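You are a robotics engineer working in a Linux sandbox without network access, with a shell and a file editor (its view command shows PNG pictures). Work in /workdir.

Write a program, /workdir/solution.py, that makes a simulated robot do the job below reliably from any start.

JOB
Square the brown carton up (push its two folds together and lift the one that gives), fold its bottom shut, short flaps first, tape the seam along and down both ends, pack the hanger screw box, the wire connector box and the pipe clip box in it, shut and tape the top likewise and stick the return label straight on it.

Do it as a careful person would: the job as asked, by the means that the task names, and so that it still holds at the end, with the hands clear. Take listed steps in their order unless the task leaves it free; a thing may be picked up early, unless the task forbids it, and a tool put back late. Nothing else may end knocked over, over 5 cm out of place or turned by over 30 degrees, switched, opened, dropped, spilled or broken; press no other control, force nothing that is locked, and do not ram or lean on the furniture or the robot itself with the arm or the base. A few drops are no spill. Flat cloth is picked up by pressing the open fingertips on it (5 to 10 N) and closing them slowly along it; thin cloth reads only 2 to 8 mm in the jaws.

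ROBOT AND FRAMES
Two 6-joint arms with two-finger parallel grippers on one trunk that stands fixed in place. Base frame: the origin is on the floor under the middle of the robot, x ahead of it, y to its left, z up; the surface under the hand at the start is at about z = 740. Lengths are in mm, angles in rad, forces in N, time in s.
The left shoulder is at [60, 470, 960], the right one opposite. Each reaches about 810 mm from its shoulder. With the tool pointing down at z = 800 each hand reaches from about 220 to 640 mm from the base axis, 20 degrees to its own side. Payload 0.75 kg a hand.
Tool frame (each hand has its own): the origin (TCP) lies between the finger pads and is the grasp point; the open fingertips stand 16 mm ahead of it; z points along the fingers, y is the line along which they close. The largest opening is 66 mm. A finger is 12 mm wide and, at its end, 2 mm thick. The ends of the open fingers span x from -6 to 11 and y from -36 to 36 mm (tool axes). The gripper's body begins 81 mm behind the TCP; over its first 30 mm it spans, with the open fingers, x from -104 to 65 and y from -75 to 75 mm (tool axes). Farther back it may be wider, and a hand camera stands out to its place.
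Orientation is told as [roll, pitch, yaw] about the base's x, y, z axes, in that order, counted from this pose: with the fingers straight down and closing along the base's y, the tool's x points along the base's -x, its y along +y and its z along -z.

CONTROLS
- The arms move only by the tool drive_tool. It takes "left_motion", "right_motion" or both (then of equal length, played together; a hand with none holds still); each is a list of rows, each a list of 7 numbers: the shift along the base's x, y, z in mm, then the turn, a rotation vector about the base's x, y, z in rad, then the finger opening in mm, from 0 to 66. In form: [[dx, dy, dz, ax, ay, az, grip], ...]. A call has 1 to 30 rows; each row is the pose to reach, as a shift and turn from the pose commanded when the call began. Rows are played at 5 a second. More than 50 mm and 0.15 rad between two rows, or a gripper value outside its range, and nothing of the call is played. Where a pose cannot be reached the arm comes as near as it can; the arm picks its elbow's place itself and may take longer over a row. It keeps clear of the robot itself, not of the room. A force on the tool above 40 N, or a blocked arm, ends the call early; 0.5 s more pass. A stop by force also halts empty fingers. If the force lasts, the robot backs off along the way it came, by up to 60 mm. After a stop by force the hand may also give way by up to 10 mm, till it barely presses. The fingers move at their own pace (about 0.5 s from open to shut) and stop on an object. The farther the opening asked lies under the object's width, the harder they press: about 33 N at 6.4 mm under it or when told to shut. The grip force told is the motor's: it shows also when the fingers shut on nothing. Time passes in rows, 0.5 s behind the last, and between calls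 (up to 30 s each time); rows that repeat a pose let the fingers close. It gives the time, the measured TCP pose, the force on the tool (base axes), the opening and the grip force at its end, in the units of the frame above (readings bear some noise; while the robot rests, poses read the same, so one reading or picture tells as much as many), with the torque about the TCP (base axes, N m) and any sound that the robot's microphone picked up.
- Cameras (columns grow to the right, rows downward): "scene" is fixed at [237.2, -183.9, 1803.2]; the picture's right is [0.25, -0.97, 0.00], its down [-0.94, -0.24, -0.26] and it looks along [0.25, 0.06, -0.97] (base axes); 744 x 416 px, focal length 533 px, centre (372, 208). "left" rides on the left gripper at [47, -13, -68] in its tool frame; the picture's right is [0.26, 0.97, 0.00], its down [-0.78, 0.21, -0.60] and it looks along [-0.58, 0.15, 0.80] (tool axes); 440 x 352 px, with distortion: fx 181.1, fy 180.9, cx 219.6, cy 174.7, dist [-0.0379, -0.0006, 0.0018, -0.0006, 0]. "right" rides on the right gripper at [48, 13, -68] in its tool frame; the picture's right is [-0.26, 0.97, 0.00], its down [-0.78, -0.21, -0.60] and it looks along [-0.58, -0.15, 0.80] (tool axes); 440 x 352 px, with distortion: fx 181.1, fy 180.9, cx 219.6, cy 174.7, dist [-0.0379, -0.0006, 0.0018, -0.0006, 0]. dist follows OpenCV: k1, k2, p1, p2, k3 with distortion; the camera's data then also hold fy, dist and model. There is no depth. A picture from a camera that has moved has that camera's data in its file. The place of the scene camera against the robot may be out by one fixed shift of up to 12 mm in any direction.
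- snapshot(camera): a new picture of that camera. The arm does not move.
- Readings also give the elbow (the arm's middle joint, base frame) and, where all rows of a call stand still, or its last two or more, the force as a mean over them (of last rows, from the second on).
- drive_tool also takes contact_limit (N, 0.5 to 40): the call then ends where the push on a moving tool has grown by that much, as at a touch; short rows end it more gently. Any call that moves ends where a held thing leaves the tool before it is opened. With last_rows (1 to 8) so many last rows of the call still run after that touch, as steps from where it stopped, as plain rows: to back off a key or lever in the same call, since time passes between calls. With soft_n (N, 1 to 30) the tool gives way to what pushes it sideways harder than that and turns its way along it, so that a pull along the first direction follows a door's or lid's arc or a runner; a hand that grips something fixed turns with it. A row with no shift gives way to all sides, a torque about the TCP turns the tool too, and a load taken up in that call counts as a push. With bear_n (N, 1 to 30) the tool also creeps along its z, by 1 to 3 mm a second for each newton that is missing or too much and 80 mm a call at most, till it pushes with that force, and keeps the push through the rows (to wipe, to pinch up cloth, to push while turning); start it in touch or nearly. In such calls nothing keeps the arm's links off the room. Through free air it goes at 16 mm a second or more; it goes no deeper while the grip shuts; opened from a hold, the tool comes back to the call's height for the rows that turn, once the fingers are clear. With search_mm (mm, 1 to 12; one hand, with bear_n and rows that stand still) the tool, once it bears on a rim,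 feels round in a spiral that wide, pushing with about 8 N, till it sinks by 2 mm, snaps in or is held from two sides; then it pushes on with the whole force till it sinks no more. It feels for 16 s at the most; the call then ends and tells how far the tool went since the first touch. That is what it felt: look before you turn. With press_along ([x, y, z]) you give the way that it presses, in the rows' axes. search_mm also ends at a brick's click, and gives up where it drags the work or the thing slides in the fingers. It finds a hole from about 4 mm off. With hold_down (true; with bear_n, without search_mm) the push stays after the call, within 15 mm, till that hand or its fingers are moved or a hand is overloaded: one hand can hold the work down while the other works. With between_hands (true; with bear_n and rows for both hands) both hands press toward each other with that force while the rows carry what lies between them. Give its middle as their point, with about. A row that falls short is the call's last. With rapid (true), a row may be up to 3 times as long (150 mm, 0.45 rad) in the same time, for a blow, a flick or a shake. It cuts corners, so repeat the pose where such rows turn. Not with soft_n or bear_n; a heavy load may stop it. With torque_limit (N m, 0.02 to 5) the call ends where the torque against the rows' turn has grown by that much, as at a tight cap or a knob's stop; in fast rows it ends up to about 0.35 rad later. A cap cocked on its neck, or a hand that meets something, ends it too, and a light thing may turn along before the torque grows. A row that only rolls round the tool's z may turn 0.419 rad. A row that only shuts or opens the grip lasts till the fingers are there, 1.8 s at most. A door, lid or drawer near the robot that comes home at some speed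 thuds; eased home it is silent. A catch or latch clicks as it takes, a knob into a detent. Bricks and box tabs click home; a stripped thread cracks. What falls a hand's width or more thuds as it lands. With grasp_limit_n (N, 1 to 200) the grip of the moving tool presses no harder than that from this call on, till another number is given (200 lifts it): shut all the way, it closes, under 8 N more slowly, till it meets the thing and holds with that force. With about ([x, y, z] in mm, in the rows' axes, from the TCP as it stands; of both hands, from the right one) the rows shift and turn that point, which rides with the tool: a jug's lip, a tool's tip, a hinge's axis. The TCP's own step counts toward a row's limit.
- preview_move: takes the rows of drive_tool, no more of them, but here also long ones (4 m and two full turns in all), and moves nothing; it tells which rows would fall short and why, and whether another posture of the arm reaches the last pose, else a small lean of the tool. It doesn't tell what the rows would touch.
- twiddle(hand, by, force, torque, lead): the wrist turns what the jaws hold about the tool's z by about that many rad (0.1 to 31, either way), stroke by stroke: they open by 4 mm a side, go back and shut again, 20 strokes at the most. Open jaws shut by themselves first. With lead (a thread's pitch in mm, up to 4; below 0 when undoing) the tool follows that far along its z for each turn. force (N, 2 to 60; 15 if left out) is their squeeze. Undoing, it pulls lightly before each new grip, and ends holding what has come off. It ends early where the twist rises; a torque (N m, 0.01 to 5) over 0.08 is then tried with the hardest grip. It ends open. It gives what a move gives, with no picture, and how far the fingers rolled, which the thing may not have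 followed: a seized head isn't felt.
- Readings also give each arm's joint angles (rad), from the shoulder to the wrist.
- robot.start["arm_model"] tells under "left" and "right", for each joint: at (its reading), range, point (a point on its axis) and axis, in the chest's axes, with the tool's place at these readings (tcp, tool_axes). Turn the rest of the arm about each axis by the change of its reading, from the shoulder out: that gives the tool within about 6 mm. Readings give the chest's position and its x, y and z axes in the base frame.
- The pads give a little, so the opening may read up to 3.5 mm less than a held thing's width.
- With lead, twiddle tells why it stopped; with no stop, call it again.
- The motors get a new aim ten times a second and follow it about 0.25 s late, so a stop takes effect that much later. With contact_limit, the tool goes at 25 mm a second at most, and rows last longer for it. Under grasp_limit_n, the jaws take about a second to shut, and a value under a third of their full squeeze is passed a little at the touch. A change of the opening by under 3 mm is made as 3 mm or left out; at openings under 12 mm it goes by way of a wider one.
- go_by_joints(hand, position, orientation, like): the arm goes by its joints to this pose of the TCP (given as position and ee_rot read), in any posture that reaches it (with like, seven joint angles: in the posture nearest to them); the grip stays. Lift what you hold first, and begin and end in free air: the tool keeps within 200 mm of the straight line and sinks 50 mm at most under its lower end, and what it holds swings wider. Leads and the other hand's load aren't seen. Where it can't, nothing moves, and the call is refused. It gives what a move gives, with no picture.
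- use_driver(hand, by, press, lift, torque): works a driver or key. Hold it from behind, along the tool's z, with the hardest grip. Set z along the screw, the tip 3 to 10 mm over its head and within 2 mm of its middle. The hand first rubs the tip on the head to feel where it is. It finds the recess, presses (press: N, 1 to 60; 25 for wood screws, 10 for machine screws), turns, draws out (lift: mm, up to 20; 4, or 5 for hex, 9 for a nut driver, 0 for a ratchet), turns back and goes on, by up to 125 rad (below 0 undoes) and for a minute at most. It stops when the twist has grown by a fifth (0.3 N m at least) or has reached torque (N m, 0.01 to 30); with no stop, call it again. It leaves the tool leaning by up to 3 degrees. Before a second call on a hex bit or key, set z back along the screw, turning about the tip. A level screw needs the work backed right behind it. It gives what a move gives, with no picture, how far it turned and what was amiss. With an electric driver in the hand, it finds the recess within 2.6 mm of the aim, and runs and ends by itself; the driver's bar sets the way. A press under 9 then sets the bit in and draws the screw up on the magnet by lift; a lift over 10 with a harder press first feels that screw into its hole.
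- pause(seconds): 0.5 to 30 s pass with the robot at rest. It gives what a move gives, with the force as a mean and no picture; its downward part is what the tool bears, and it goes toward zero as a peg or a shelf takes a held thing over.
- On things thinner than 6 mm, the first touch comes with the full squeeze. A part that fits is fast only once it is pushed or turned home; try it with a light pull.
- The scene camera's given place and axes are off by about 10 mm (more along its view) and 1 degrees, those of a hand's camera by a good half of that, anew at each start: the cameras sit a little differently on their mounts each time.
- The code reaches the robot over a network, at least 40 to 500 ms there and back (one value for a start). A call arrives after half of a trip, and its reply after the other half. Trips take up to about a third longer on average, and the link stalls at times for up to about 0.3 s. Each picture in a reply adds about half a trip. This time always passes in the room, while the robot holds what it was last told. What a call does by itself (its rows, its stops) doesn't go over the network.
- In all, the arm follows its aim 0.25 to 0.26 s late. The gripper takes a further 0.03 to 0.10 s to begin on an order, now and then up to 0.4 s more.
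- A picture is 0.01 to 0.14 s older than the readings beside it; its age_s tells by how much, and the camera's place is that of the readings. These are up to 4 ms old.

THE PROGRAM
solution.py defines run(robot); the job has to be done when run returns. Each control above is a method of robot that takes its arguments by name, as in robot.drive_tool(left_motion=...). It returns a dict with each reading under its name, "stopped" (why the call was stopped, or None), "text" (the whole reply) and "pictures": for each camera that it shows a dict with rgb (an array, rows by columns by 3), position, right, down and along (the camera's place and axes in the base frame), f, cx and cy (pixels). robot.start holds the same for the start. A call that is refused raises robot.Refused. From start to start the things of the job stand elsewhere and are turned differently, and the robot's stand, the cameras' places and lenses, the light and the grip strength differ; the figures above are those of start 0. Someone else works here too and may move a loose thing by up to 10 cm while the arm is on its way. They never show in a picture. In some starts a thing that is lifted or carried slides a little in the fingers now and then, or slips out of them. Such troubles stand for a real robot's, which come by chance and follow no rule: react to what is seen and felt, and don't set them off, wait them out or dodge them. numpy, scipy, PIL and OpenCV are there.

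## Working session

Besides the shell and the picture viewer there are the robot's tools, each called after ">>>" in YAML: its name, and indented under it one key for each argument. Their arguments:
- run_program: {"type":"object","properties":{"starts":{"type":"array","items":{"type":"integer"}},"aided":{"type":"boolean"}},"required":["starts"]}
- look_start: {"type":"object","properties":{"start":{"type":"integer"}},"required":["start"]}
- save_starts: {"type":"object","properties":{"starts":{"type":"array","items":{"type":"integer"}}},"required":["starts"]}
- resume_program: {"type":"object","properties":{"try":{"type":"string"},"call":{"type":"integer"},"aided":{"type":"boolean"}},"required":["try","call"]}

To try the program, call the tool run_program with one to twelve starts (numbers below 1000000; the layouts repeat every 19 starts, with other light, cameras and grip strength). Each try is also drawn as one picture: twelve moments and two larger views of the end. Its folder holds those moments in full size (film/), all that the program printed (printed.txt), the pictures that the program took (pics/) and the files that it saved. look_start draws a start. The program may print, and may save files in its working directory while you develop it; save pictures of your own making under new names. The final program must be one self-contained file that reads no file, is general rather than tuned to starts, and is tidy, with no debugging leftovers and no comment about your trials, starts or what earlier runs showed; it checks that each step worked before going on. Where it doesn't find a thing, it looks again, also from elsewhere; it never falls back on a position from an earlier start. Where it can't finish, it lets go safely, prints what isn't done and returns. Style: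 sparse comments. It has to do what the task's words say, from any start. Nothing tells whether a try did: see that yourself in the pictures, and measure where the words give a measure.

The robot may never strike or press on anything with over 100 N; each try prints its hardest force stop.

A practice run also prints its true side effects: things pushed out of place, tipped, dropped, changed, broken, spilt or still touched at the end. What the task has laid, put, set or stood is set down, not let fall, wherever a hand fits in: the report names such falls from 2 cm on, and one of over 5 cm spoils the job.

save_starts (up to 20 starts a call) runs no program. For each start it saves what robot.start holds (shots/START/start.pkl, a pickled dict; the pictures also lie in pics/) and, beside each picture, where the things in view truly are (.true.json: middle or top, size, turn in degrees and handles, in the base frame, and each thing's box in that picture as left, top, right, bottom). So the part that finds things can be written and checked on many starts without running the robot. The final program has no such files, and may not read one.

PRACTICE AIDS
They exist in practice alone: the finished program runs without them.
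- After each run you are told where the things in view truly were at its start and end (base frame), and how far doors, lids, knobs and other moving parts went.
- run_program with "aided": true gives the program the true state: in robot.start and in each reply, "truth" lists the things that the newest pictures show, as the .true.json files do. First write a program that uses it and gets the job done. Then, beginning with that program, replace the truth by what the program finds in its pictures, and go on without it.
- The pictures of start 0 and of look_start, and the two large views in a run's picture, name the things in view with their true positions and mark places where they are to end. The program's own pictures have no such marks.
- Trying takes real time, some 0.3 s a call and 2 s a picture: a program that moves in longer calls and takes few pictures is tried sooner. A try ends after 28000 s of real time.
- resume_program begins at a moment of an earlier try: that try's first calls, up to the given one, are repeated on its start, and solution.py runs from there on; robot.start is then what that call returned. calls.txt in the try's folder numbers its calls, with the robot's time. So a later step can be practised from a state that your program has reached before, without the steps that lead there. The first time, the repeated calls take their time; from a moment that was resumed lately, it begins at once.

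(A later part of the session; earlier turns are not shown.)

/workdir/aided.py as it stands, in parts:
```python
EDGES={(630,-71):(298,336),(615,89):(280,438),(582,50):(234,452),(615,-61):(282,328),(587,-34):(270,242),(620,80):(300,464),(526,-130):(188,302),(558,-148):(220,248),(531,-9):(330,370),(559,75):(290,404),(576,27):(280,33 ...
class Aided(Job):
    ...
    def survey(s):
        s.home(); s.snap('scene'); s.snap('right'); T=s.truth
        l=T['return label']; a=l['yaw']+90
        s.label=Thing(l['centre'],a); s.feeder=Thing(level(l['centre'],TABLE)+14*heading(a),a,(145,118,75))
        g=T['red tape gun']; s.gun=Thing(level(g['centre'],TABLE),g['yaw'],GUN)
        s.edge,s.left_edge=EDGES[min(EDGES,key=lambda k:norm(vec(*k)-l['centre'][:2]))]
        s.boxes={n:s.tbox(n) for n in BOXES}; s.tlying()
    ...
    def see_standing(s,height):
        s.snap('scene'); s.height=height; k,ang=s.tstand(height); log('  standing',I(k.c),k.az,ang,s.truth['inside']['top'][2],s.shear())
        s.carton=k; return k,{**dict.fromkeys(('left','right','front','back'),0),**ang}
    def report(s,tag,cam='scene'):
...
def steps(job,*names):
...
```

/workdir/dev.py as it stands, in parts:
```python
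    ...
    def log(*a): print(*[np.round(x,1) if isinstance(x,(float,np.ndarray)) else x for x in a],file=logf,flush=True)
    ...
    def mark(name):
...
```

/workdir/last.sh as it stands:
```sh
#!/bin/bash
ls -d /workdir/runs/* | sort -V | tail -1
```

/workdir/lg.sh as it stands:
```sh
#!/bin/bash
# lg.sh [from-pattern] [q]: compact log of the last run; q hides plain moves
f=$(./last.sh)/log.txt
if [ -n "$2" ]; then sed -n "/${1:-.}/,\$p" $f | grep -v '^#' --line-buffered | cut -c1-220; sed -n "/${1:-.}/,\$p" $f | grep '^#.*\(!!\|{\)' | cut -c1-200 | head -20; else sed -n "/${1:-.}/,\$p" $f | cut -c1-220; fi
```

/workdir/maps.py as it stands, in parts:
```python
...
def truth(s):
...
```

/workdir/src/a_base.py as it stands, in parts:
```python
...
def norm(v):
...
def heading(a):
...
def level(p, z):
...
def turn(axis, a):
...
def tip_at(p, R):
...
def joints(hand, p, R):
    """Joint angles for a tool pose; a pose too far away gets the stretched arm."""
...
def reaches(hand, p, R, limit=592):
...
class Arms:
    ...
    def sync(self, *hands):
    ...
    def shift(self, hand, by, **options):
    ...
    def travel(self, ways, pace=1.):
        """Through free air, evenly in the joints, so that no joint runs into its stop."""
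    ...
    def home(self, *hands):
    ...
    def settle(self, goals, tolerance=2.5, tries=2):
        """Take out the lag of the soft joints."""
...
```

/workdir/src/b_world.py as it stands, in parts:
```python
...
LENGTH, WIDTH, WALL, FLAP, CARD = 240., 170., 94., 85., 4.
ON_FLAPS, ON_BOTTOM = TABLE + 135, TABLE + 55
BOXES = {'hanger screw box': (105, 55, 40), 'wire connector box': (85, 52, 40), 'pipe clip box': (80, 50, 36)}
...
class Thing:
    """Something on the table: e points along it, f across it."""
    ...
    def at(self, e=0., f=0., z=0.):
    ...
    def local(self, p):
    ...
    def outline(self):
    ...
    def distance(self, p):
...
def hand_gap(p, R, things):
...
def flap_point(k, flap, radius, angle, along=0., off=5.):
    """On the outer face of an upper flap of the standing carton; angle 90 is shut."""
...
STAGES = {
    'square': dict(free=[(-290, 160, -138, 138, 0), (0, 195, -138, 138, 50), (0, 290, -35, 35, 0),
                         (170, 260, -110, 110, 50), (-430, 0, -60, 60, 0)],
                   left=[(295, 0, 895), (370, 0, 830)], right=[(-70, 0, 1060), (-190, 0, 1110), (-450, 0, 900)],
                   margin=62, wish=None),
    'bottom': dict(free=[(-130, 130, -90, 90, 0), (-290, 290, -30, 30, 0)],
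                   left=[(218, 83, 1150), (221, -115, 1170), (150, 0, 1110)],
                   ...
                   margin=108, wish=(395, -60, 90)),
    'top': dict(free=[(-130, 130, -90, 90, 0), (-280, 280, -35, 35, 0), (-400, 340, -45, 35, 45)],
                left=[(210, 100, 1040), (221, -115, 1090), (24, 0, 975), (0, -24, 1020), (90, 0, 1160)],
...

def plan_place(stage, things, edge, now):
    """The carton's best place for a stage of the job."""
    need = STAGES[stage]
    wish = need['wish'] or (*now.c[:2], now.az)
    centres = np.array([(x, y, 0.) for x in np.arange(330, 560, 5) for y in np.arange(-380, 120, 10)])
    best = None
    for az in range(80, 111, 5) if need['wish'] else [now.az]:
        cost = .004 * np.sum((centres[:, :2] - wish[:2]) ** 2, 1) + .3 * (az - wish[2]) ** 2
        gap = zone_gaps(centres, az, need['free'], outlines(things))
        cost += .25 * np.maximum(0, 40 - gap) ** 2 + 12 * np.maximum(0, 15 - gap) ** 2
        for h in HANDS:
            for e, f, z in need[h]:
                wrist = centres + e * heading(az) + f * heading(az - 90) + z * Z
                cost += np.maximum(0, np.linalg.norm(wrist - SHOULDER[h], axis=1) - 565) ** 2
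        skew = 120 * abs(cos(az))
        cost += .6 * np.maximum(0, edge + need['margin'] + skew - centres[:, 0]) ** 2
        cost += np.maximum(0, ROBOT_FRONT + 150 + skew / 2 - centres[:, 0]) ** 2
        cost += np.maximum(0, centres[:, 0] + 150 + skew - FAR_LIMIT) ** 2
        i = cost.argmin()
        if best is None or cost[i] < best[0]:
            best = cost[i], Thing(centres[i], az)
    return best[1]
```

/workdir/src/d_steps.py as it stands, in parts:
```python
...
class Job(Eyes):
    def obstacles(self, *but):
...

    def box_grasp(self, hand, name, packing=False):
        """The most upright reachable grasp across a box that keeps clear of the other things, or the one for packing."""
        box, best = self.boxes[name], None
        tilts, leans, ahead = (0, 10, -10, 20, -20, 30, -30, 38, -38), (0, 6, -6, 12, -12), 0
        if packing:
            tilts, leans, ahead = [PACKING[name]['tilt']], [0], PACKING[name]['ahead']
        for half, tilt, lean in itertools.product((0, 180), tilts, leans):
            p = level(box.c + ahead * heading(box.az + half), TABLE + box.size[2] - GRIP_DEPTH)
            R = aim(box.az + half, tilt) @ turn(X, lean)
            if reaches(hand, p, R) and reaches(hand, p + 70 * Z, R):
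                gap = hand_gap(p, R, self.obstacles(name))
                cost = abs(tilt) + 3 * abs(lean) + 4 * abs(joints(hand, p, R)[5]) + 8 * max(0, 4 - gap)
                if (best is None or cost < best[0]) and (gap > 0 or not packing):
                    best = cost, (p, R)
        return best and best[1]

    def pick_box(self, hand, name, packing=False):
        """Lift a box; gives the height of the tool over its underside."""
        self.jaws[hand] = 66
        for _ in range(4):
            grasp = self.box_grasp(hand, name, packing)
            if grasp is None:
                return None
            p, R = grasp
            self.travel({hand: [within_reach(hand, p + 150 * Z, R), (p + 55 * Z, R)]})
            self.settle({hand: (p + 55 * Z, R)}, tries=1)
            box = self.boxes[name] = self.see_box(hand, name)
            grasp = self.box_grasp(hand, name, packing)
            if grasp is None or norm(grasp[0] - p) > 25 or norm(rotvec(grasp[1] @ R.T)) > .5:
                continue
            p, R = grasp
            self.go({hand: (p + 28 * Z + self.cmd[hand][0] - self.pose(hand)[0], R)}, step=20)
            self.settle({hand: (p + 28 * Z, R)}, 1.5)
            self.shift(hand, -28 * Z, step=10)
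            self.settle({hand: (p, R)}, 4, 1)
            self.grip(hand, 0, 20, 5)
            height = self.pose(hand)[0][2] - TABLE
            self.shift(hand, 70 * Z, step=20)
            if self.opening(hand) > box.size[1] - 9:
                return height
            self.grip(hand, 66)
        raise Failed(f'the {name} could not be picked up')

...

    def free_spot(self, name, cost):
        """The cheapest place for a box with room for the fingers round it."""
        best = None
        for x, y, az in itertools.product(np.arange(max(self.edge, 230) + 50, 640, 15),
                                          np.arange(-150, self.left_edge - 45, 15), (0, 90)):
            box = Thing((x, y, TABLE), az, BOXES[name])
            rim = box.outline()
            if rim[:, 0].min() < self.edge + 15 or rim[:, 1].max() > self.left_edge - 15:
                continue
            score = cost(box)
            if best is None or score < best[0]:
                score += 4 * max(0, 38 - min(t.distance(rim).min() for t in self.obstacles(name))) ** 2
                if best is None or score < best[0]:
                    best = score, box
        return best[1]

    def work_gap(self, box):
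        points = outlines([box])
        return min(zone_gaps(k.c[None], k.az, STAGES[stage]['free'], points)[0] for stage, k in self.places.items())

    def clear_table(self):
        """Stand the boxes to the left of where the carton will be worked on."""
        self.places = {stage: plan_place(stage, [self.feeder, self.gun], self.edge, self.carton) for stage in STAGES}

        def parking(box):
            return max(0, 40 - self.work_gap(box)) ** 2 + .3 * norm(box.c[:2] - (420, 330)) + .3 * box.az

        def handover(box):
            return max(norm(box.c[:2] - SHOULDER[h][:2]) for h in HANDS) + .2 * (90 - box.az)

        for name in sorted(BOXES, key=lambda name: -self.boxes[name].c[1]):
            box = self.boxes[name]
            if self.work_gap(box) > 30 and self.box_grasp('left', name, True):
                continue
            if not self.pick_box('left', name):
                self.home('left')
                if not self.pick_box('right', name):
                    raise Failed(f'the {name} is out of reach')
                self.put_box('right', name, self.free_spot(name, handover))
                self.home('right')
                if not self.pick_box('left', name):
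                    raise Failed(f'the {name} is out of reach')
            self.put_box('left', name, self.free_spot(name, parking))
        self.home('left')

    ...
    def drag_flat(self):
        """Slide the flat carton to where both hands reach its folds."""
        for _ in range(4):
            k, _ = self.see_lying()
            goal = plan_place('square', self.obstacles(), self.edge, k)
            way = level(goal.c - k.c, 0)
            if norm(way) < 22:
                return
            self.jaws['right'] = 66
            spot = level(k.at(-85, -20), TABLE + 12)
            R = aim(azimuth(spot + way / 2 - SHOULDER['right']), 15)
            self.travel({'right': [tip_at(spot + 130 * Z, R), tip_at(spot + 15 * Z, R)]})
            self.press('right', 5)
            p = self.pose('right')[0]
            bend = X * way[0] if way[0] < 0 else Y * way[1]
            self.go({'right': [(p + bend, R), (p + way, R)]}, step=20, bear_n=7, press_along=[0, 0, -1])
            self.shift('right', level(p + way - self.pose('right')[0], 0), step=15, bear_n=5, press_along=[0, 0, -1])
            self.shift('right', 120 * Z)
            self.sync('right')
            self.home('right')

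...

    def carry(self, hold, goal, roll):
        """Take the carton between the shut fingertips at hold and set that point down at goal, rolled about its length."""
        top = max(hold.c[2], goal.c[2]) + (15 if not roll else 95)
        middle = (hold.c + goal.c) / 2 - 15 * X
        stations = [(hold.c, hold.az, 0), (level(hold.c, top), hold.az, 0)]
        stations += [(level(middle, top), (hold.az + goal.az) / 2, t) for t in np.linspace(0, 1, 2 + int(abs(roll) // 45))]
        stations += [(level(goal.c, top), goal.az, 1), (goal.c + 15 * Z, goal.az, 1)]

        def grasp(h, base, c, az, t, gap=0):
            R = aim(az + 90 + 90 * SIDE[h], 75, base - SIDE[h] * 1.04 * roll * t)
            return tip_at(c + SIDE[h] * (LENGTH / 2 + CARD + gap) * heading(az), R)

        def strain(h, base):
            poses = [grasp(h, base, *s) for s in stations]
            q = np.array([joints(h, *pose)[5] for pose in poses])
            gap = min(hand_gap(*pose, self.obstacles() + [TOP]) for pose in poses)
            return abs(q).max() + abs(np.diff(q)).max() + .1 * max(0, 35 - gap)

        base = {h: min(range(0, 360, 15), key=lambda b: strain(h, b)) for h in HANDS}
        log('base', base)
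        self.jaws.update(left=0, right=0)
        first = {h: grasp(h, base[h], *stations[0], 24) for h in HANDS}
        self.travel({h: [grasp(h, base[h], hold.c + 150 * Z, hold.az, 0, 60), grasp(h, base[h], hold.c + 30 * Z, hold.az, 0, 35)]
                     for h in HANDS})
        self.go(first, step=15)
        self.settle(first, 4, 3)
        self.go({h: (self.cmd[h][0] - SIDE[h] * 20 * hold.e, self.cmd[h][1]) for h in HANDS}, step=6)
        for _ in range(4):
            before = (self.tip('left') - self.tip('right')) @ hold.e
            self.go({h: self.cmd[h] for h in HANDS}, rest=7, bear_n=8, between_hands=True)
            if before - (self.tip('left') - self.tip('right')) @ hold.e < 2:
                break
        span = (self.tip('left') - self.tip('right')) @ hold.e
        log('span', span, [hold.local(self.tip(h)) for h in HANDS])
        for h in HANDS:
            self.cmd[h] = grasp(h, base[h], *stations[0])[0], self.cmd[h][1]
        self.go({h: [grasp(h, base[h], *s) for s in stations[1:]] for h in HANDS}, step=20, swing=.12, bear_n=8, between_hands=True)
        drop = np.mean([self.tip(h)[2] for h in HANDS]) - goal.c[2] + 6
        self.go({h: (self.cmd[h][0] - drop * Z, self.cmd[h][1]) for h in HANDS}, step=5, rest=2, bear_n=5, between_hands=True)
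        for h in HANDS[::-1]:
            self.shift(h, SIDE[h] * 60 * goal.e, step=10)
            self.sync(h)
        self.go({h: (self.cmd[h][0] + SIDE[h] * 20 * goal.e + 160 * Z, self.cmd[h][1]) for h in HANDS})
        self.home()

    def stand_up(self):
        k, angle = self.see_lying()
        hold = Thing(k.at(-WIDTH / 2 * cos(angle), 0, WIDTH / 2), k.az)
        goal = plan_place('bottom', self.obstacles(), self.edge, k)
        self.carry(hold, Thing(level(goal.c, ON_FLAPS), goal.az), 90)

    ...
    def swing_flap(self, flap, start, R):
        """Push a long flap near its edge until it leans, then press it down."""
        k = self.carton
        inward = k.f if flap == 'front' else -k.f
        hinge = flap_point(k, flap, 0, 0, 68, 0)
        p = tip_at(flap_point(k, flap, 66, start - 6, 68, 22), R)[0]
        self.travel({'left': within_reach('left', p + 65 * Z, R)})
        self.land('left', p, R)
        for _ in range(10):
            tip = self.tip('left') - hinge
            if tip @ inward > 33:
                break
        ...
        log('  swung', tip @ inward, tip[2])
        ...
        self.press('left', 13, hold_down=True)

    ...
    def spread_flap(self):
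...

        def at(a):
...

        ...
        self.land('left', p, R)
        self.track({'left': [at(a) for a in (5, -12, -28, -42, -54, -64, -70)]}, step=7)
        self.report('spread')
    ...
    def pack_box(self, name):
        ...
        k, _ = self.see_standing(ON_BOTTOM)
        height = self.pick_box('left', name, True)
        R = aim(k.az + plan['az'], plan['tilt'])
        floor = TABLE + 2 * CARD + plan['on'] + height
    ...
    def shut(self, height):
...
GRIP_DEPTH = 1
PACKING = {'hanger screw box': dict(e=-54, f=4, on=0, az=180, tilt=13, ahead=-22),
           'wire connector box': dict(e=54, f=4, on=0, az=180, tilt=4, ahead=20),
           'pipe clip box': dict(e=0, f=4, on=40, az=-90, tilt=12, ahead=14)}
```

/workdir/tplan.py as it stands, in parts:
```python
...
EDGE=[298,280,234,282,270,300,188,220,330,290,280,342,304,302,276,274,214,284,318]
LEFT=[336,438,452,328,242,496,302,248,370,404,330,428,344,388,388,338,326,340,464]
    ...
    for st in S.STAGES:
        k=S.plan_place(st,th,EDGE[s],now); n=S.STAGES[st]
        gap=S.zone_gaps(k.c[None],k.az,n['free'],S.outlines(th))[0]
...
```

View /workdir/v/a.png

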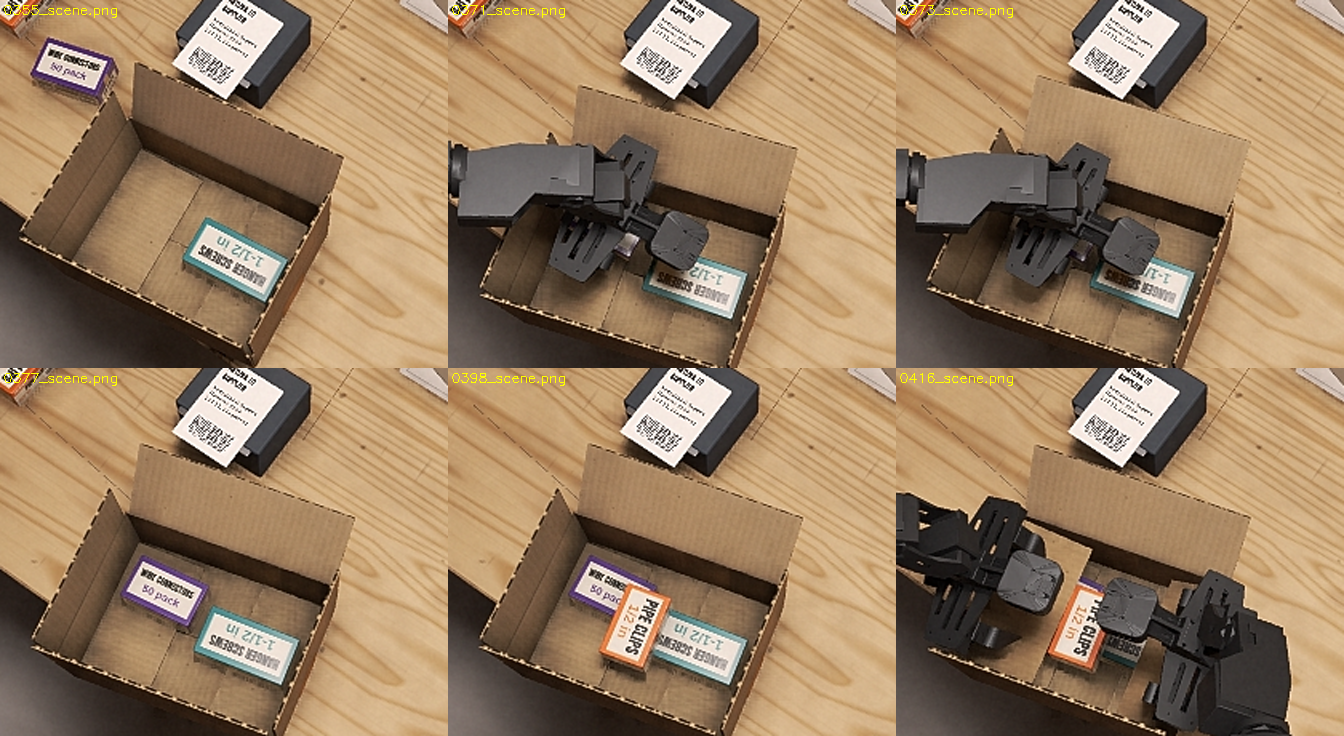

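```bash
cd /workdir; python3 - <<'E'
s=open('src/b_world.py').read()
s=s.replace("free=[(-130, 130, -90, 90, 0), (-290, 290, -30, 30, 0)]","free=[(-130, 130, -90, 90, 0), (-290, 290, -30, 30, 45)]")
s=s.replace("free=[(-130, 130, -90, 90, 0), (-280, 280, -35, 35, 0), (-400, 340, -45, 35, 45)]","free=[(-130, 130, -90, 90, 0), (-400, 340, -45, 35, 45)]")
s=s.replace("(0, 290, -35, 35, 0),\n","(0, 235, -25, 25, 0),\n")
s=s.replace('''def plan_place(stage, things, edge, now):
    """The carton's best place for a stage of the job."""''','''def plan_place(stage, things, edges, now):
    """The carton's best place for a stage of the job."""
    edge, left_edge = edges''')
s=s.replace("        i = cost.argmin()\n","        cost += .5 * np.maximum(0, centres[:, 1] + 265 - left_edge) ** 2\n        i = cost.argmin()\n")
open('src/b_world.py','w').write(s)

s=open('src/d_steps.py').read()
s=s.replace("self.edge, self.carton)","self.edges, self.carton)").replace("self.obstacles(), self.edge, k)","self.obstacles(), self.edges, k)")
a=s.index("    def box_grasp("); b=s.index("    def pick_box(")
s=s[:a]+'''    def box_grasp(self, hand, name, packing=False, box=None):
        """The most upright reachable grasp across a box that keeps clear of the other things, or the one for packing."""
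        box, others, best = box or self.boxes[name], self.obstacles(name), None
        tilts, leans, ahead = (0, 10, -10, 20, -20, 30, -30, 38, -38), (0, 6, -6, 12, -12), 0
        if packing:
            tilts, leans, ahead = [PACKING[name]['tilt']], [0], PACKING[name]['ahead']
            k = self.places['top']
            others.append(Thing(k.at(0, 15), k.az, (LENGTH + 8 + packing, WIDTH + 38 + packing, 190)))
        for half, tilt, lean in itertools.product((0, 180), tilts, leans):
            p = level(box.c + ahead * heading(box.az + half), TABLE + box.size[2] - GRIP_DEPTH)
            R = aim(box.az + half, tilt) @ turn(X, lean)
            if reaches(hand, p, R) and reaches(hand, p + 70 * Z, R):
                gap = hand_gap(p, R, others)
                cost = abs(tilt) + 3 * abs(lean) + 4 * abs(joints(hand, p, R)[5]) + 8 * max(0, 4 - gap)
                if (best is None or cost < best[0]) and (gap > 0 or not packing):
                    best = cost, (p, R)
        return best and best[1]

'''+s[b:]
a=s.index("    def free_spot("); b=s.index("    def work_gap(")
s=s[:a]+'''    def free_spot(self, name, cost, fits=lambda box: True):
        """The cheapest place for a box with room for the fingers round it."""
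        edge, left_edge = self.edges
        spots = [Thing((x, y, TABLE), az, BOXES[name]) for x in np.arange(max(edge, 230) + 40, 640, 15)
                 for y in np.arange(left_edge - 42, -150, -15) for az in (0, 90)]
        best = None
        for score, box in sorted(((cost(box), box) for box in spots), key=lambda pair: pair[0]):
            if best and score > best[0]:
                break
            rim = box.outline()
            if rim[:, 0].min() > edge + 12 and rim[:, 1].max() < left_edge - 12:
                fingers = np.array([box.at(e, f) for e in (-25, 25) for f in (-48, 48)])
                score += 4 * max(0, 20 - min(t.distance(np.r_[rim, fingers]).min() for t in self.obstacles(name))) ** 2
                if best is None or score < best[0]:
                    score += 600 * (not fits(box))
                if best is None or score < best[0]:
                    best = score, box
        return best[1]

'''+s[b:]
s=s.replace("max(0, 40 - self.work_gap(box)) ** 2 + .3 * norm(box.c[:2] - (420, 330)) + .3 * box.az","max(0, 45 - self.work_gap(box)) ** 2 + .3 * norm(box.c[:2] - (470, 330)) + .2 * box.az")
s=s.replace("self.box_grasp('left', name, True):","self.box_grasp('left', name, 40):")
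s=s.replace("self.free_spot(name, parking))","self.free_spot(name, parking, lambda box: self.box_grasp('left', name, 50, box)))")
s=s.replace("        height = self.pick_box('left', name, True)\n","        self.places['top'] = k\n        height = self.pick_box('left', name, 10)\n")
s=s.replace("R = aim(az + 90 + 90 * SIDE[h], 75, base - SIDE[h] * 1.04 * roll * t)","R = aim(az + 90 + 90 * SIDE[h], np.interp(c[2], (830, 870), (57, 75)), base - SIDE[h] * 1.04 * roll * t)")
s=s.replace("""        stations += [(level(goal.c, top), goal.az, 1), (goal.c + 15 * Z, goal.az, 1)]""","""        stations += [(level(goal.c, top), goal.az, 1), (goal.c + 25 * Z, goal.az, 1)]""")
s=s.replace("""        drop = np.mean([self.tip(h)[2] for h in HANDS]) - goal.c[2] + 6
        self.go({h: (self.cmd[h][0] - drop * Z, self.cmd[h][1]) for h in HANDS}, step=5, rest=2, bear_n=5, between_hands=True)
""","""        miss = {h: goal.at(SIDE[h] * span / 2 + 8) - self.tip(h) for h in HANDS}
        along = (miss['left'] + miss['right']) @ goal.e / 2
        self.go({h: (self.cmd[h][0] + along * goal.e + (miss[h] @ goal.f) * goal.f, self.cmd[h][1]) for h in HANDS},
                step=10, bear_n=8, between_hands=True)
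        drop = np.mean([self.tip(h)[2] for h in HANDS]) - goal.c[2] + 6
        self.go({h: (self.cmd[h][0] - drop * Z, self.cmd[h][1]) for h in HANDS}, step=5, rest=2, bear_n=5, between_hands=True)
        log('goal', goal.c, goal.az)
""")
s=s.replace("for a in (5, -12, -28, -42, -54, -64, -70)]","for a in (5, -12, -28, -42, -52, -60)]")
s=s.replace("p = tip_at(flap_point(k, flap, 66, start - 6, 68, 22), R)[0]","p = tip_at(hinge + (FLAP * sin(min(start, 0)) - 28) * inward + np.interp(start, (-40, 0), (48, 63)) * Z, R)[0]")
open('src/d_steps.py','w').write(s)
s=open('aided.py').read()
s=s.replace("s.edge,s.left_edge=EDGES","s.edges=EDGES")
s=s.replace("s.carton=k; return k,{**dict.fromkeys(('left','right','front','back'),0),**ang}","s.carton=k; s.angs={**getattr(s,'angs',{}),height:{**dict.fromkeys(('left','right','front','back'),0),**getattr(s,'angs',{}).get(height,{}),**ang}}; return k,s.angs[height]")
open('aided.py','w').write(s)
s=open('tplan.py').read()
s=s.replace("S.plan_place(st,th,EDGE[s],now)","S.plan_place(st,th,(EDGE[s],LEFT[s]),now)")
open('tplan.py','w').write(s)
E
cat > cfg.py <<'E'
exec(open('/workdir/aided.py').read())
def main(job):
    job.edges=(300,464)
    steps(job,'clear_table','turn_over','spread_flap'); job.see_standing(ON_BOTTOM); job.angs[ON_BOTTOM]['back']=-28; steps(job,'pack'); job.mark('shut'); job.shut(ON_BOTTOM)
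E
sed -i 's/self.places = {stage: plan_place(stage, \[self.feeder, self.gun\], self.edges, self.carton)/&/' src/d_steps.py; grep -n "self.edge\b" src/*.py
```

```text
(no output)
```

>>> resume_program:
  try: "074_start5"
  call: 298
  aided: true

```text
start 5: the program ran to its end; ended at 594 s after 61 calls; force stops 8, the hardest at 53 N; side effects: none; picture: runs/080_start5/film.png
truly, at the start (base frame, mm): hanger screw box middle [398.0, 162.0, 760.0], turned 84.0 degrees; brown carton inside top [475.0, -165.0, 828.0], turned -90.0 degrees; wire connector box middle [503.0, 227.0, 760.0], turned -74.0 degrees; pipe clip box middle [512.0, 92.0, 758.0], turned 139.0 degrees; return label middle [620.0, 80.0, 815.0], turned -90.0 degrees; brown carton left bottom flap middle [430.0, -130.0, 749.0], turned to 0.0 degrees (shut 90.0, open 0.0); brown carton front bottom flap middle [426.0, -165.0, 742.0], turned to 0.0 degrees (shut 90.0, open 0.0); brown carton left wall middle [520.0, -130.0, 749.0], turned to 2.0 degrees (shut 90.0, open 0.0); brown carton back bottom flap middle [426.0, -335.0, 752.0], turned to 0.0 degrees (shut 90.0, open 0.0); brown carton back wall middle [520.0, -335.0, 752.0], turned to 178.0 degrees (shut 90.0, open 0.0); brown carton left top flap middle [610.0, -130.0, 749.0], turned to 0.0 degrees (shut 90.0, open 0.0); brown carton front top flap middle [614.0, -165.0, 742.0], turned to 0.0 degrees (shut 90.0, open 0.0); label feeder middle [646.0, 80.0, 777.0], turned -90.0 degrees; brown carton back top flap middle [614.0, -335.0, 752.0], turned to 0.0 degrees (shut 90.0, open 0.0)
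truly, at the end (base frame, mm): brown carton middle [358.0, 8.0, 876.0], turned -65.0 degrees; hanger screw box middle [471.0, 33.0, 948.0], turned 116.0 degrees; brown carton inside top [437.0, 44.0, 921.0], turned -65.0 degrees; wire connector box middle [512.0, 229.0, 760.0], turned -66.0 degrees; pipe clip box middle [543.0, 345.0, 758.0], turned 179.0 degrees; return label middle [620.0, 80.0, 815.0], turned -90.0 degrees; brown carton left wall middle [385.0, 158.0, 876.0], turned to 92.1 degrees (shut 90.0, open 0.0); brown carton left bottom flap middle [404.0, 119.0, 923.0], turned to 90.4 degrees (shut 90.0, open 0.0); red tape gun middle [549.0, -590.0, 769.0], turned 10.0 degrees
truly, parts that move: brown carton left bottom flap turns from 90 (shut) to 0 (open) degrees: 0 at the start, 0 to 90.7 on the way, 90.4 at the end; brown carton front bottom flap turns from 90 (shut) to 0 (open) degrees: 0 at the start, 0 to 90.4 on the way, 90.3 at the end; brown carton left wall turns from 90 (shut) to 0 (open) degrees: 2 at the start, 2 to 92.1 on the way, 92.1 at the end; brown carton back bottom flap turns from 90 (shut) to 0 (open) degrees: 0 at the start, 0 to 90.3 on the way, 90.3 at the end; brown carton back wall turns from 90 (shut) to 0 (open) degrees: 178 at the start, 87.9 to 178 on the way, 87.9 at the end; brown carton left top flap turns from 90 (shut) to 0 (open) degrees: 0 at the start, -2.9 to 1.9 on the way, -1.4 at the end; brown carton front top flap turns from 90 (shut) to 0 (open) degrees: 0 at the start, -9.8 to 7.9 on the way, 1.8 at the end; brown carton back top flap turns from 90 (shut) to 0 (open) degrees: 0 at the start, 0 to 17.2 on the way, 7.1 at the end
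```

```bash
cd /workdir; ./lg.sh . q; python3 lk.py 6 0.7 scene - 100,30,480,370
```

```text
== clear_table @call 298 pics 68 clock 476 real 0
== turn_over @call 299 pics 68 clock 478 real 1
  standing (406,-75,875) 93.0 {'right': 90.0, 'front': 90.0} 919.0 [92.1]
base {'left': 315, 'right': 45}
span 250.0 [array([124. ,  13.4,   4.9]), array([-126.1,   11.5,    2.7])]
goal [405.  10. 813.] 90
== spread_flap @call 315 pics 69 clock 518 real 43
  standing (400,60,795) 100.0 {'left': 1.4} 921.0 [92.0]
   spread (455,60,795) 96.0 {'left': -2.8, 'front': -1.4, 'back': 12.8} 929.0 [92.0]
  standing (450,57,795) 111.0 {'left': -1.4} 921.0 [92.0]
== pack @call 339 pics 72 clock 560 real 90
== hanger screw box @call 339 pics 72 clock 560 real 90
  standing (450,57,795) 111.0 {'left': -1.4} 921.0 [92.0]
   at [ -9.8  33.4 154. ] [ -5.  18. 100.]
   at [-13.9  28.8 155.5] [-5.  11.  56.5]
   at [-33.4  29.8 155.6] [-32.    4.   41.5]
   at [-43.7  32.5 155.7] [-32.    4.    3.5]
== wire connector box @call 358 pics 76 clock 594 real 131
  standing (437,44,795) 115.0 {} 921.0 [92.1]
Traceback (most recent call last):
  File "/workdir/dev.py", line 55, in run
    try: S.main(job)
         ~~~~~~^^^^^
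  File "cfg", line 4, in main
  File "<string>", line 52, in steps
  File "/workdir/src/d_steps.py", line 375, in pack
    self.pack_box(name)
    ~~~~~~~~~~~~~^^^^^^
  File "/workdir/src/d_steps.py", line 353, in pack_box
    floor = TABLE + 2 * CARD + plan['on'] + height
            ~~~~~~~~~~~~~~~~~~~~~~~~~~~~~~^~~~~~~~
TypeError: unsupported operand type(s) for +: 'float' and 'NoneType'

== end @call 359 pics 77 clock 594 real 132
#309 L(432,25,969) lag(-27,123,-123) F(6,-4,0) g0 R(436,-18,942) lag(-31,-110,-96) F(8,4,1) g0 bear8 !!stopped in row 16 (left hand): the force on the tool passed its limit 
#311 L(417,40,974) lag(-13,-0,-150) F(-1,1,-0) g0 R(429,-13,945) lag(-25,10,-149) F(-3,-3,1) g0 bear5 !!stopped in row 11 (left hand): the force on the tool passed its limit 
#326 L(467,136,948) lag(-39,-7,-92) F(1,-1,0) g0 !!stopped in row 2 (left hand): the force on the tool passed its limit a
#349 L(485,60,949) lag(-18,-1,-52) F(0,-1,3) g55 !!stopped in row 5 (left hand): the force on the tool passed its limit a
#350 L(482,54,950) lag(-20,2,-99) F(-7,6,-2) g55 !!stopped in row 5 (left hand): the force on the tool passed its limit a
#351 L(490,36,951) lag(-25,-8,-114) F(0,-3,0) g54 !!stopped in row 5 (left hand): the force on the tool passed its limit a
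#352 L(496,28,951) lag(-31,1,-152) F(-2,0,-1) g54 !!stopped in row 6 (left hand): the force on the tool passed its limit a
#354 L(508,20,949) lag(-12,8,-166) F(-1,0,2) g54 !!stopped in row 13 (left hand): the force on the tool passed its limit 
/workdir/runs/080_start5 8
```

View /workdir/v/a.png

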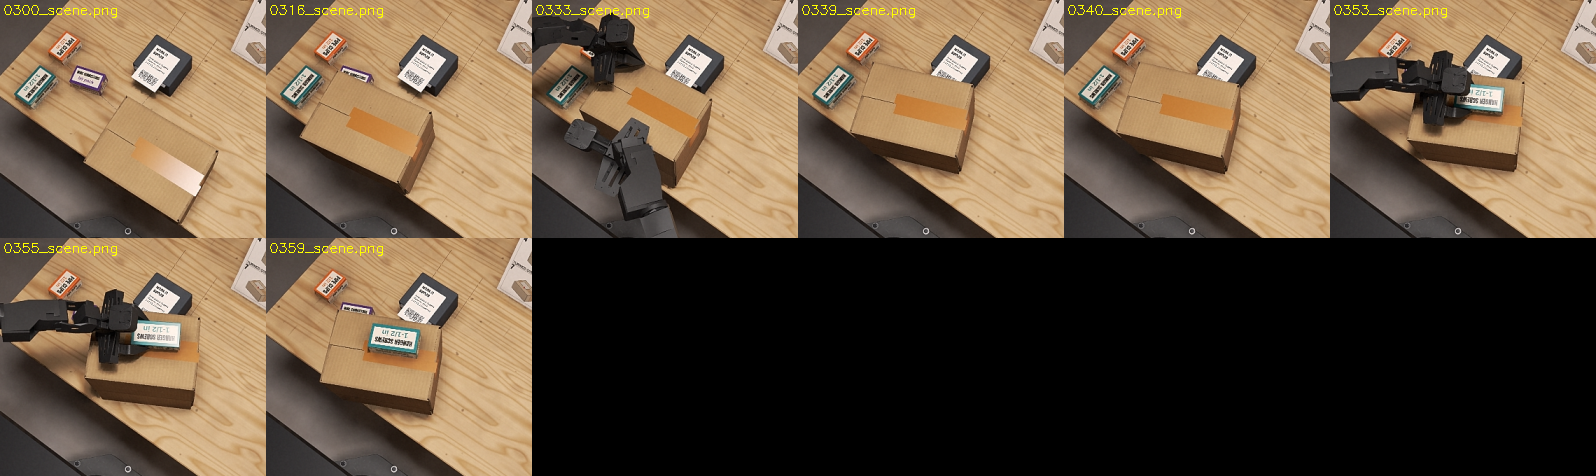

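```bash
cd /workdir; ./lg.sh | head -24; python3 lk.py 4 0.55 film
```

```text
== clear_table @call 298 pics 68 clock 476 real 0
#299 L(306,481,1078) lag(-16,-11,12) F(8,0,2) g66
== turn_over @call 299 pics 68 clock 478 real 1
  standing (406,-75,875) 93.0 {'right': 90.0, 'front': 90.0} 919.0 [92.1]
base {'left': 315, 'right': 45}
#301 L(410,112,878) lag(-13,-13,13) F(-2,1,4) g0 R(409,-249,879) lag(6,-1,12) F(2,-1,4) g0
#302 L(408,103,848) lag(-11,-15,15) F(-7,5,4) g0 R(406,-238,849) lag(8,-0,13) F(-7,-2,4) g0
#303 L(397,87,852) lag(-11,-14,25) F(8,-4,-8) g0 R(410,-238,851) lag(13,-0,25) F(-1,-0,-6) g0
#304 L(398,87,862) lag(-11,-14,26) F(8,-4,-7) g0 R(416,-237,864) lag(11,-1,24) F(1,-1,-8) g0
#305 L(399,70,871) lag(-11,-17,17) F(-6,5,3) g0 R(414,-218,865) lag(12,-0,22) F(-2,-1,-4) g0
#306 L(410,65,868) lag(-22,-11,20) F(-8,13,4) g0 R(422,-215,865) lag(4,-3,22) F(-3,-9,-3) g0 bear8
#307 L(412,64,868) lag(-24,-11,20) F(-8,14,4) g0 R(424,-215,866) lag(2,-3,22) F(-3,-9,-3) g0 bear8
span 250.0 [array([124. ,  13.4,   4.9]), array([-126.1,   11.5,    2.7])]
#308 L(392,21,964) lag(-5,86,-7) F(-7,6,3) g0 R(395,-85,965) lag(-0,-87,-9) F(-8,-5,1) g0 bear8
#309 L(432,25,969) lag(-27,123,-123) F(6,-4,0) g0 R(436,-18,942) lag(-31,-110,-96) F(8,4,1) g0 bear8 !!stopped in row 16 (left hand): the force on the tool passed its limit 
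#310 L(415,36,972) lag(-11,4,-3) F(10,1,5) g0 R(420,-6,943) lag(-16,3,-1) F(12,1,-3) g0 bear8
#311 L(417,40,974) lag(-13,-0,-150) F(-1,1,-0) g0 R(429,-13,945) lag(-25,10,-149) F(-3,-3,1) g0 bear5 !!stopped in row 11 (left hand): the force on the tool passed its limit 
goal [405.  10. 813.] 90
#312 R(430,-70,939) lag(-1,-3,6) F(9,7,-6) g0
#313 L(416,96,975) lag(1,4,-1) F(7,-6,-2) g0
#314 L(420,119,1126) lag(-4,-3,9) F(1,-1,-5) g0 R(432,-90,1095) lag(-2,0,5) F(1,1,-6) g0
#315 L(294,473,1096) lag(-4,-3,-6) F(6,-0,2) g0 R(293,-470,1104) lag(-3,-0,-14) F(8,1,4) g0
== spread_flap @call 315 pics 69 clock 518 real 43
  standing (400,60,795) 100.0 {'left': 1.4} 921.0 [92.0]
/workdir/runs/080_start5 12
```

View /workdir/v/a.png

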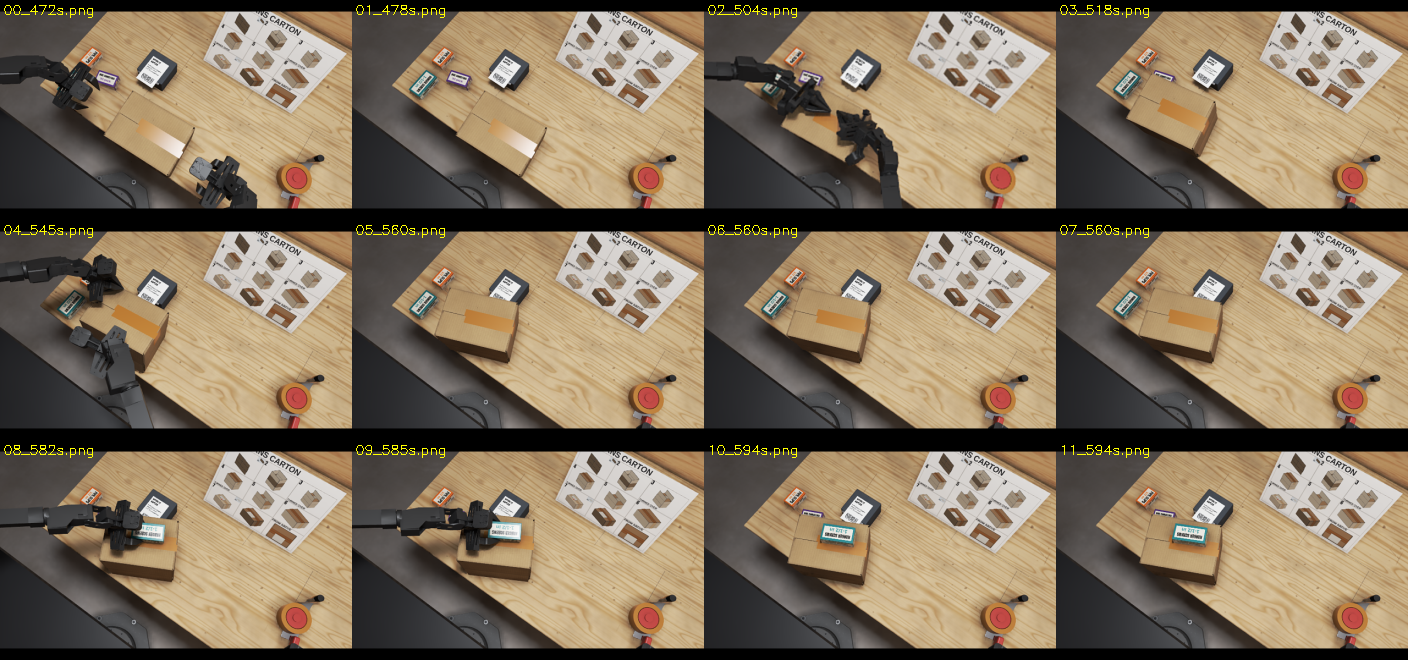

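```bash
cd /workdir; python3 - <<'E'
s=open('src/d_steps.py').read()
a=s.index("    def carry(self"); b=s.index("    def stand_up(")
s=s[:a]+'''    def carry(self, hold, goal, roll):
        """Take the carton between the shut fingertips at hold and set that point down at goal, rolled about its length."""
        top = max(hold.c[2], goal.c[2]) + (15 if not roll else 85)
        middle = level((hold.c + goal.c) / 2 - 15 * X, top)
        lift = [(hold.c + 25 * Z, hold.az, 0)]
        over = [(level(hold.c, top), hold.az, 0)]
        over += [(middle, (hold.az + goal.az) / 2, t) for t in np.linspace(0, 1, 2 + int(abs(roll) // 45))]
        down = [(level(goal.c, top), goal.az, 1), (goal.c + 25 * Z, goal.az, 1)]

        def grasp(h, base, c, az, t, gap=0):
            R = aim(az + 90 + 90 * SIDE[h], 63, base - SIDE[h] * roll * t / sin(63))
            return tip_at(c + SIDE[h] * (LENGTH / 2 + CARD + gap) * heading(az), R)

        def strain(h, base):
            poses = [grasp(h, base, *s) for s in [(hold.c, hold.az, 0)] + over + [(goal.c, goal.az, 1)]]
            q = np.array([joints(h, *pose)[5] for pose in poses])
            gap = min(hand_gap(*pose, self.obstacles() + [TOP]) for pose in poses)
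            return abs(q).max() + abs(np.diff(q)).max() + .1 * max(0, 35 - gap)

        def span():
            return norm(self.tip('left') - self.tip('right'))

        def squeeze(ways, force=12, **options):
            self.go(ways, bear_n=force, between_hands=True, **options)
            return abs(span() - LENGTH - 10) < 22

        base = {h: min(range(0, 360, 15), key=lambda b: strain(h, b)) for h in HANDS}
        log('base', base)
        self.jaws.update(left=0, right=0)
        first = {h: grasp(h, base[h], hold.c - 5 * Z, hold.az, 0, 24) for h in HANDS}
        self.travel({h: [grasp(h, base[h], hold.c + 150 * Z, hold.az, 0, 60), grasp(h, base[h], hold.c + 30 * Z, hold.az, 0, 35)]
                     for h in HANDS})
        self.go(first, step=15)
        self.settle(first, 4, 3)
        self.go({h: (self.cmd[h][0] - SIDE[h] * 20 * hold.e, self.cmd[h][1]) for h in HANDS}, step=6)
        for _ in range(4):
            before = span()
            squeeze(dict(self.cmd), rest=7)
            if before - span() < 2:
                break
        log('span', span(), [hold.local(self.tip(h)) for h in HANDS])
        for h in HANDS:
            self.cmd[h] = grasp(h, base[h], hold.c, hold.az, 0)[0], self.cmd[h][1]
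        held = all(squeeze({h: [grasp(h, base[h], *s) for s in leg] for h in HANDS}, step=step)
                   for leg, step in ((lift, 5), (over, 18), (down, 18)))
        if held:
            miss = {h: goal.at(SIDE[h] * span() / 2 + 8) - self.tip(h) for h in HANDS}
            along = (miss['left'] + miss['right']) @ goal.e / 2
            squeeze({h: (self.cmd[h][0] + along * goal.e + (miss[h] @ goal.f) * goal.f, self.cmd[h][1]) for h in HANDS}, step=10)
            drop = np.mean([self.tip(h)[2] for h in HANDS]) - goal.c[2] + 6
            squeeze({h: (self.cmd[h][0] - drop * Z, self.cmd[h][1]) for h in HANDS}, 8, step=5)
            squeeze(dict(self.cmd), 3, rest=3)
        log('goal', goal.c, goal.az, held)
        for h in HANDS[::-1]:
            self.shift(h, SIDE[h] * 50 * goal.e, step=10)
            self.sync(h)
        self.go({h: (self.cmd[h][0] + SIDE[h] * 20 * goal.e + 160 * Z, self.cmd[h][1]) for h in HANDS})
        self.home()

'''+s[b:]
open('src/d_steps.py','w').write(s)
E
cat > cfg.py <<'E'
exec(open('/workdir/aided.py').read())
def main(job):
    job.edges=(300,464)
    steps(job,'clear_table','turn_over'); job.see_standing(ON_BOTTOM); assert job.truth['inside']['top'][2]<760
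    steps(job,'spread_flap'); job.see_standing(ON_BOTTOM); job.angs[ON_BOTTOM]['back']=-28; steps(job,'pack'); job.mark('shut'); job.shut(ON_BOTTOM)
E
```

```text
(no output)
```

>>> resume_program:
  try: "074_start5"
  call: 298
  aided: true

```text
start 5: the program ran to its end; ended at 792 s after 185 calls; force stops 3, the hardest at 57 N; side effects: rt carton left top is still touched; rt carton front top is still touched; picture: runs/081_start5/film.png
truly, at the start (base frame, mm): hanger screw box middle [398.0, 162.0, 760.0], turned 84.0 degrees; brown carton inside top [475.0, -165.0, 828.0], turned -90.0 degrees; wire connector box middle [503.0, 227.0, 760.0], turned -74.0 degrees; pipe clip box middle [512.0, 92.0, 758.0], turned 139.0 degrees; return label middle [620.0, 80.0, 815.0], turned -90.0 degrees; brown carton left bottom flap middle [430.0, -130.0, 749.0], turned to 0.0 degrees (shut 90.0, open 0.0); brown carton front bottom flap middle [426.0, -165.0, 742.0], turned to 0.0 degrees (shut 90.0, open 0.0); brown carton left wall middle [520.0, -130.0, 749.0], turned to 2.0 degrees (shut 90.0, open 0.0); brown carton back bottom flap middle [426.0, -335.0, 752.0], turned to 0.0 degrees (shut 90.0, open 0.0); brown carton back wall middle [520.0, -335.0, 752.0], turned to 178.0 degrees (shut 90.0, open 0.0); brown carton left top flap middle [610.0, -130.0, 749.0], turned to 0.0 degrees (shut 90.0, open 0.0); brown carton front top flap middle [614.0, -165.0, 742.0], turned to 0.0 degrees (shut 90.0, open 0.0); label feeder middle [646.0, 80.0, 777.0], turned -90.0 degrees; brown carton back top flap middle [614.0, -335.0, 752.0], turned to 0.0 degrees (shut 90.0, open 0.0)
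truly, at the end (base frame, mm): brown carton middle [488.0, 17.0, 792.0], turned -31.0 degrees; hanger screw box middle [456.0, -71.0, 766.0], turned 144.0 degrees; brown carton inside top [443.0, -58.0, 748.0], turned -31.0 degrees; wire connector box middle [397.0, -30.0, 793.0], turned -36.0 degrees; pipe clip box middle [372.0, 3.0, 803.0], turned -122.0 degrees; return label middle [620.0, 80.0, 815.0], turned -90.0 degrees; brown carton left top flap middle [374.0, -17.0, 840.0], turned to 89.2 degrees (shut 90.0, open 0.0); brown carton back top flap middle [396.0, -129.0, 886.0], turned to 1.4 degrees (shut 90.0, open 0.0); brown carton back wall middle [396.0, -130.0, 792.0], turned to 88.8 degrees (shut 90.0, open 0.0); brown carton front top flap middle [492.0, 24.0, 886.0], turned to -10.3 degrees (shut 90.0, open 0.0); brown carton back bottom flap middle [418.0, -93.0, 742.0], turned to 90.0 degrees (shut 90.0, open 0.0); brown carton front bottom flap middle [466.0, -20.0, 742.0], turned to 90.0 degrees (shut 90.0, open 0.0); brown carton right top flap middle [511.0, -97.0, 849.0], turned to 76.4 degrees (shut 90.0, open 0.0); brown carton right bottom flap middle [510.0, -96.0, 745.0], turned to 89.7 degrees (shut 90.0, open 0.0); brown carton right wall middle [546.0, -119.0, 792.0], turned to 91.2 degrees (shut 90.0, open 0.0); label feeder middle [646.0, 80.0, 777.0], turned -90.0 degrees
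truly, parts that move: brown carton left bottom flap turns from 90 (shut) to 0 (open) degrees: 0 at the start, 0 to 90 on the way, 89.7 at the end; brown carton front bottom flap turns from 90 (shut) to 0 (open) degrees: 0 at the start, 0 to 90 on the way, 90 at the end; brown carton left wall turns from 90 (shut) to 0 (open) degrees: 2 at the start, 2 to 92.1 on the way, 92.1 at the end; brown carton back bottom flap turns from 90 (shut) to 0 (open) degrees: 0 at the start, 0 to 90.3 on the way, 90 at the end; brown carton back wall turns from 90 (shut) to 0 (open) degrees: 178 at the start, 87.9 to 178 on the way, 88.8 at the end; brown carton left top flap turns from 90 (shut) to 0 (open) degrees: 0 at the start, -2.1 to 89.2 on the way, 89.2 at the end; brown carton front top flap turns from 90 (shut) to 0 (open) degrees: 0 at the start, -31.1 to 4.8 on the way, -10.3 at the end; brown carton back top flap turns from 90 (shut) to 0 (open) degrees: 0 at the start, -1.2 to 1.9 on the way, 1.4 at the end
```

```bash
cd /workdir; ./lg.sh . q; ./lg.sh span | head -12; python3 lk.py 6 0.7 scene - 100,30,480,370
```

```text
== clear_table @call 299 pics 68 clock 476 real 0
== turn_over @call 300 pics 68 clock 478 real 1
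  standing (406,-75,875) 93.0 {'right': 90.0, 'front': 90.0} 919.0 [92.1]
base {'left': 315, 'right': 30}
span 250.6 [array([122.7,  21.5,  -1.9]), array([-127.8,   15.1,   -3. ])]
goal [405.  10. 813.] 90 False
  standing (468,-53,795) 107.0 {'right': -1.0} 748.0 []
== spread_flap @call 316 pics 70 clock 512 real 36
  standing (468,-53,795) 107.0 {'right': -1.0} 748.0 []
   spread ? 107.0 {'left': 5.8, 'right': -0.9, 'back': -28.8, 'front': -0.6} 748.0 [92.1]
  standing (474,-51,795) 106.0 {'right': -0.9} 748.0 []
== pack @call 338 pics 73 clock 554 real 90
== hanger screw box @call 338 pics 73 clock 554 real 90
  standing (474,-51,795) 106.0 {'right': -0.9} 748.0 []
   at [48.7 -6.1 93.9] [ 44.3  -5.3 100. ]
   at [40.3 -7.3 55.9] [34.5 -7.2 56. ]
   at [ 29.1 -22.9  46.3] [ 26.2 -21.   41. ]
   at [ 26.3 -20.7   3. ] [ 23.1 -19.7   3. ]
== wire connector box @call 371 pics 78 clock 600 real 140
  standing (460,-50,795) 111.0 {'right': -0.9, 'front': -0.7} 748.0 []
   at [66.6 -3.  99.4] [ 64.7  -1.5 100. ]
   at [57.  -2.1 59.3] [54.9 -4.6 57.3]
   at [54.4 -2.2 42.2] [53.4 -2.4 42.3]
   at [41.4  0.1 25.8] [49.9 -1.2  4.3]
== pipe clip box @call 392 pics 82 clock 636 real 182
  standing (455,-46,795) 111.0 {'right': -0.9, 'front': -0.7} 748.0 []
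   at [ 64.5  16.3 110.7] [ 63.2  14.3 100. ]
   at [ 59.6  19.4 106.9] [59.9  8.9 92.1]
   at [54.8 18.3 91.7] [55.5  3.7 77.1]
   at [47.8 17.9 92.2] [50.   5.1 39.1]
== shut @call 413 pics 86 clock 666 real 218
  standing (454,-45,795) 111.0 {'right': -0.9} 748.0 []
   deep (454,-44,795) 112.0 {'left': 76.3, 'right': 126.6, 'back': -14.8, 'front': -0.7} 748.0 [92.1]
== long @call 435 pics 88 clock 707 real 267
  standing (455,-45,795) 112.0 {} 748.0 []
  swung 2.2 63.7
   back ? 112.0 {'left': 46.3, 'right': 76.5, 'back': 4.8, 'front': 0.4} 748.0 [91.2]
  swung 38.5 62.9
   front (441,-60,795) 152.0 {'left': 61.9, 'right': 92.3, 'back': -5.6, 'front': 1.4} 748.0 [91.2]
  standing (441,-60,795) 152.0 {'left': 61.9, 'right': 92.3, 'back': -5.6, 'front': 1.4} 748.0 [91.2]
   straddled (443,-58,795) 149.0 {'left': 89.2, 'right': 76.4, 'back': -10.3, 'front': 1.4} 748.0 [91.2]
[55.  -3.7 56.7]
== end @call 484 pics 93 clock 792 real 380
#347 L(390,328,797) lag(-8,3,-48) F(-1,-0,5) g66 !!stopped in row 1 (left hand): the force on the tool passed its limit a
#407 L(455,5,887) lag(-38,-11,-88) F(2,-4,3) g49 !!stopped in row 3 (left hand): the force on the tool passed its limit a
#411 L(457,-0,842) lag(-2,5,-23) F(-1,1,2) g66 !!stopped in row 4 (left hand): the force on the tool passed its limit a
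#449 L(510,100,920) lag(-59,-63,7) F(4,-2,2) g0 !!stopped in row 5 (left hand): the arm was blocked; the commanded pose 
#453 L(474,118,922) lag(-57,-55,8) F(2,-2,1) g0 !!stopped in row 5 (left hand): the arm was blocked; the commanded pose 
span 250.6 [array([122.7,  21.5,  -1.9]), array([-127.8,   15.1,   -3. ])]
#309 L(424,63,871) lag(-25,-0,18) F(0,13,-8) g0 R(431,-215,879) lag(-18,2,10) F(-1,-12,-7) g0 bear12
#310 L(395,-4,953) lag(-8,109,-3) F(4,-2,1) g0 R(395,-63,950) lag(-1,-107,-0) F(-0,0,0) g0 bear12
#311 L(403,-20,948) lag(-16,126,1) F(2,2,1) g0 R(407,-43,949) lag(-13,-128,-0) F(-8,-12,0) g0 bear12
goal [405.  10. 813.] 90 False
#312 R(395,-76,946) lag(-1,-145,4) F(10,8,-4) g0
#313 L(395,23,941) lag(-8,132,8) F(9,-8,-5) g0
#314 L(395,42,1099) lag(-0,1,2) F(1,-1,-5) g0 R(398,-96,1100) lag(-3,1,6) F(0,2,-6) g0
#315 L(294,468,1106) lag(-4,2,-16) F(8,-0,4) g0 R(293,-470,1100) lag(-3,0,-10) F(8,1,4) g0
  standing (468,-53,795) 107.0 {'right': -1.0} 748.0 []
== spread_flap @call 316 pics 70 clock 512 real 36
  standing (468,-53,795) 107.0 {'right': -1.0} 748.0 []
/workdir/runs/081_start5 21
```

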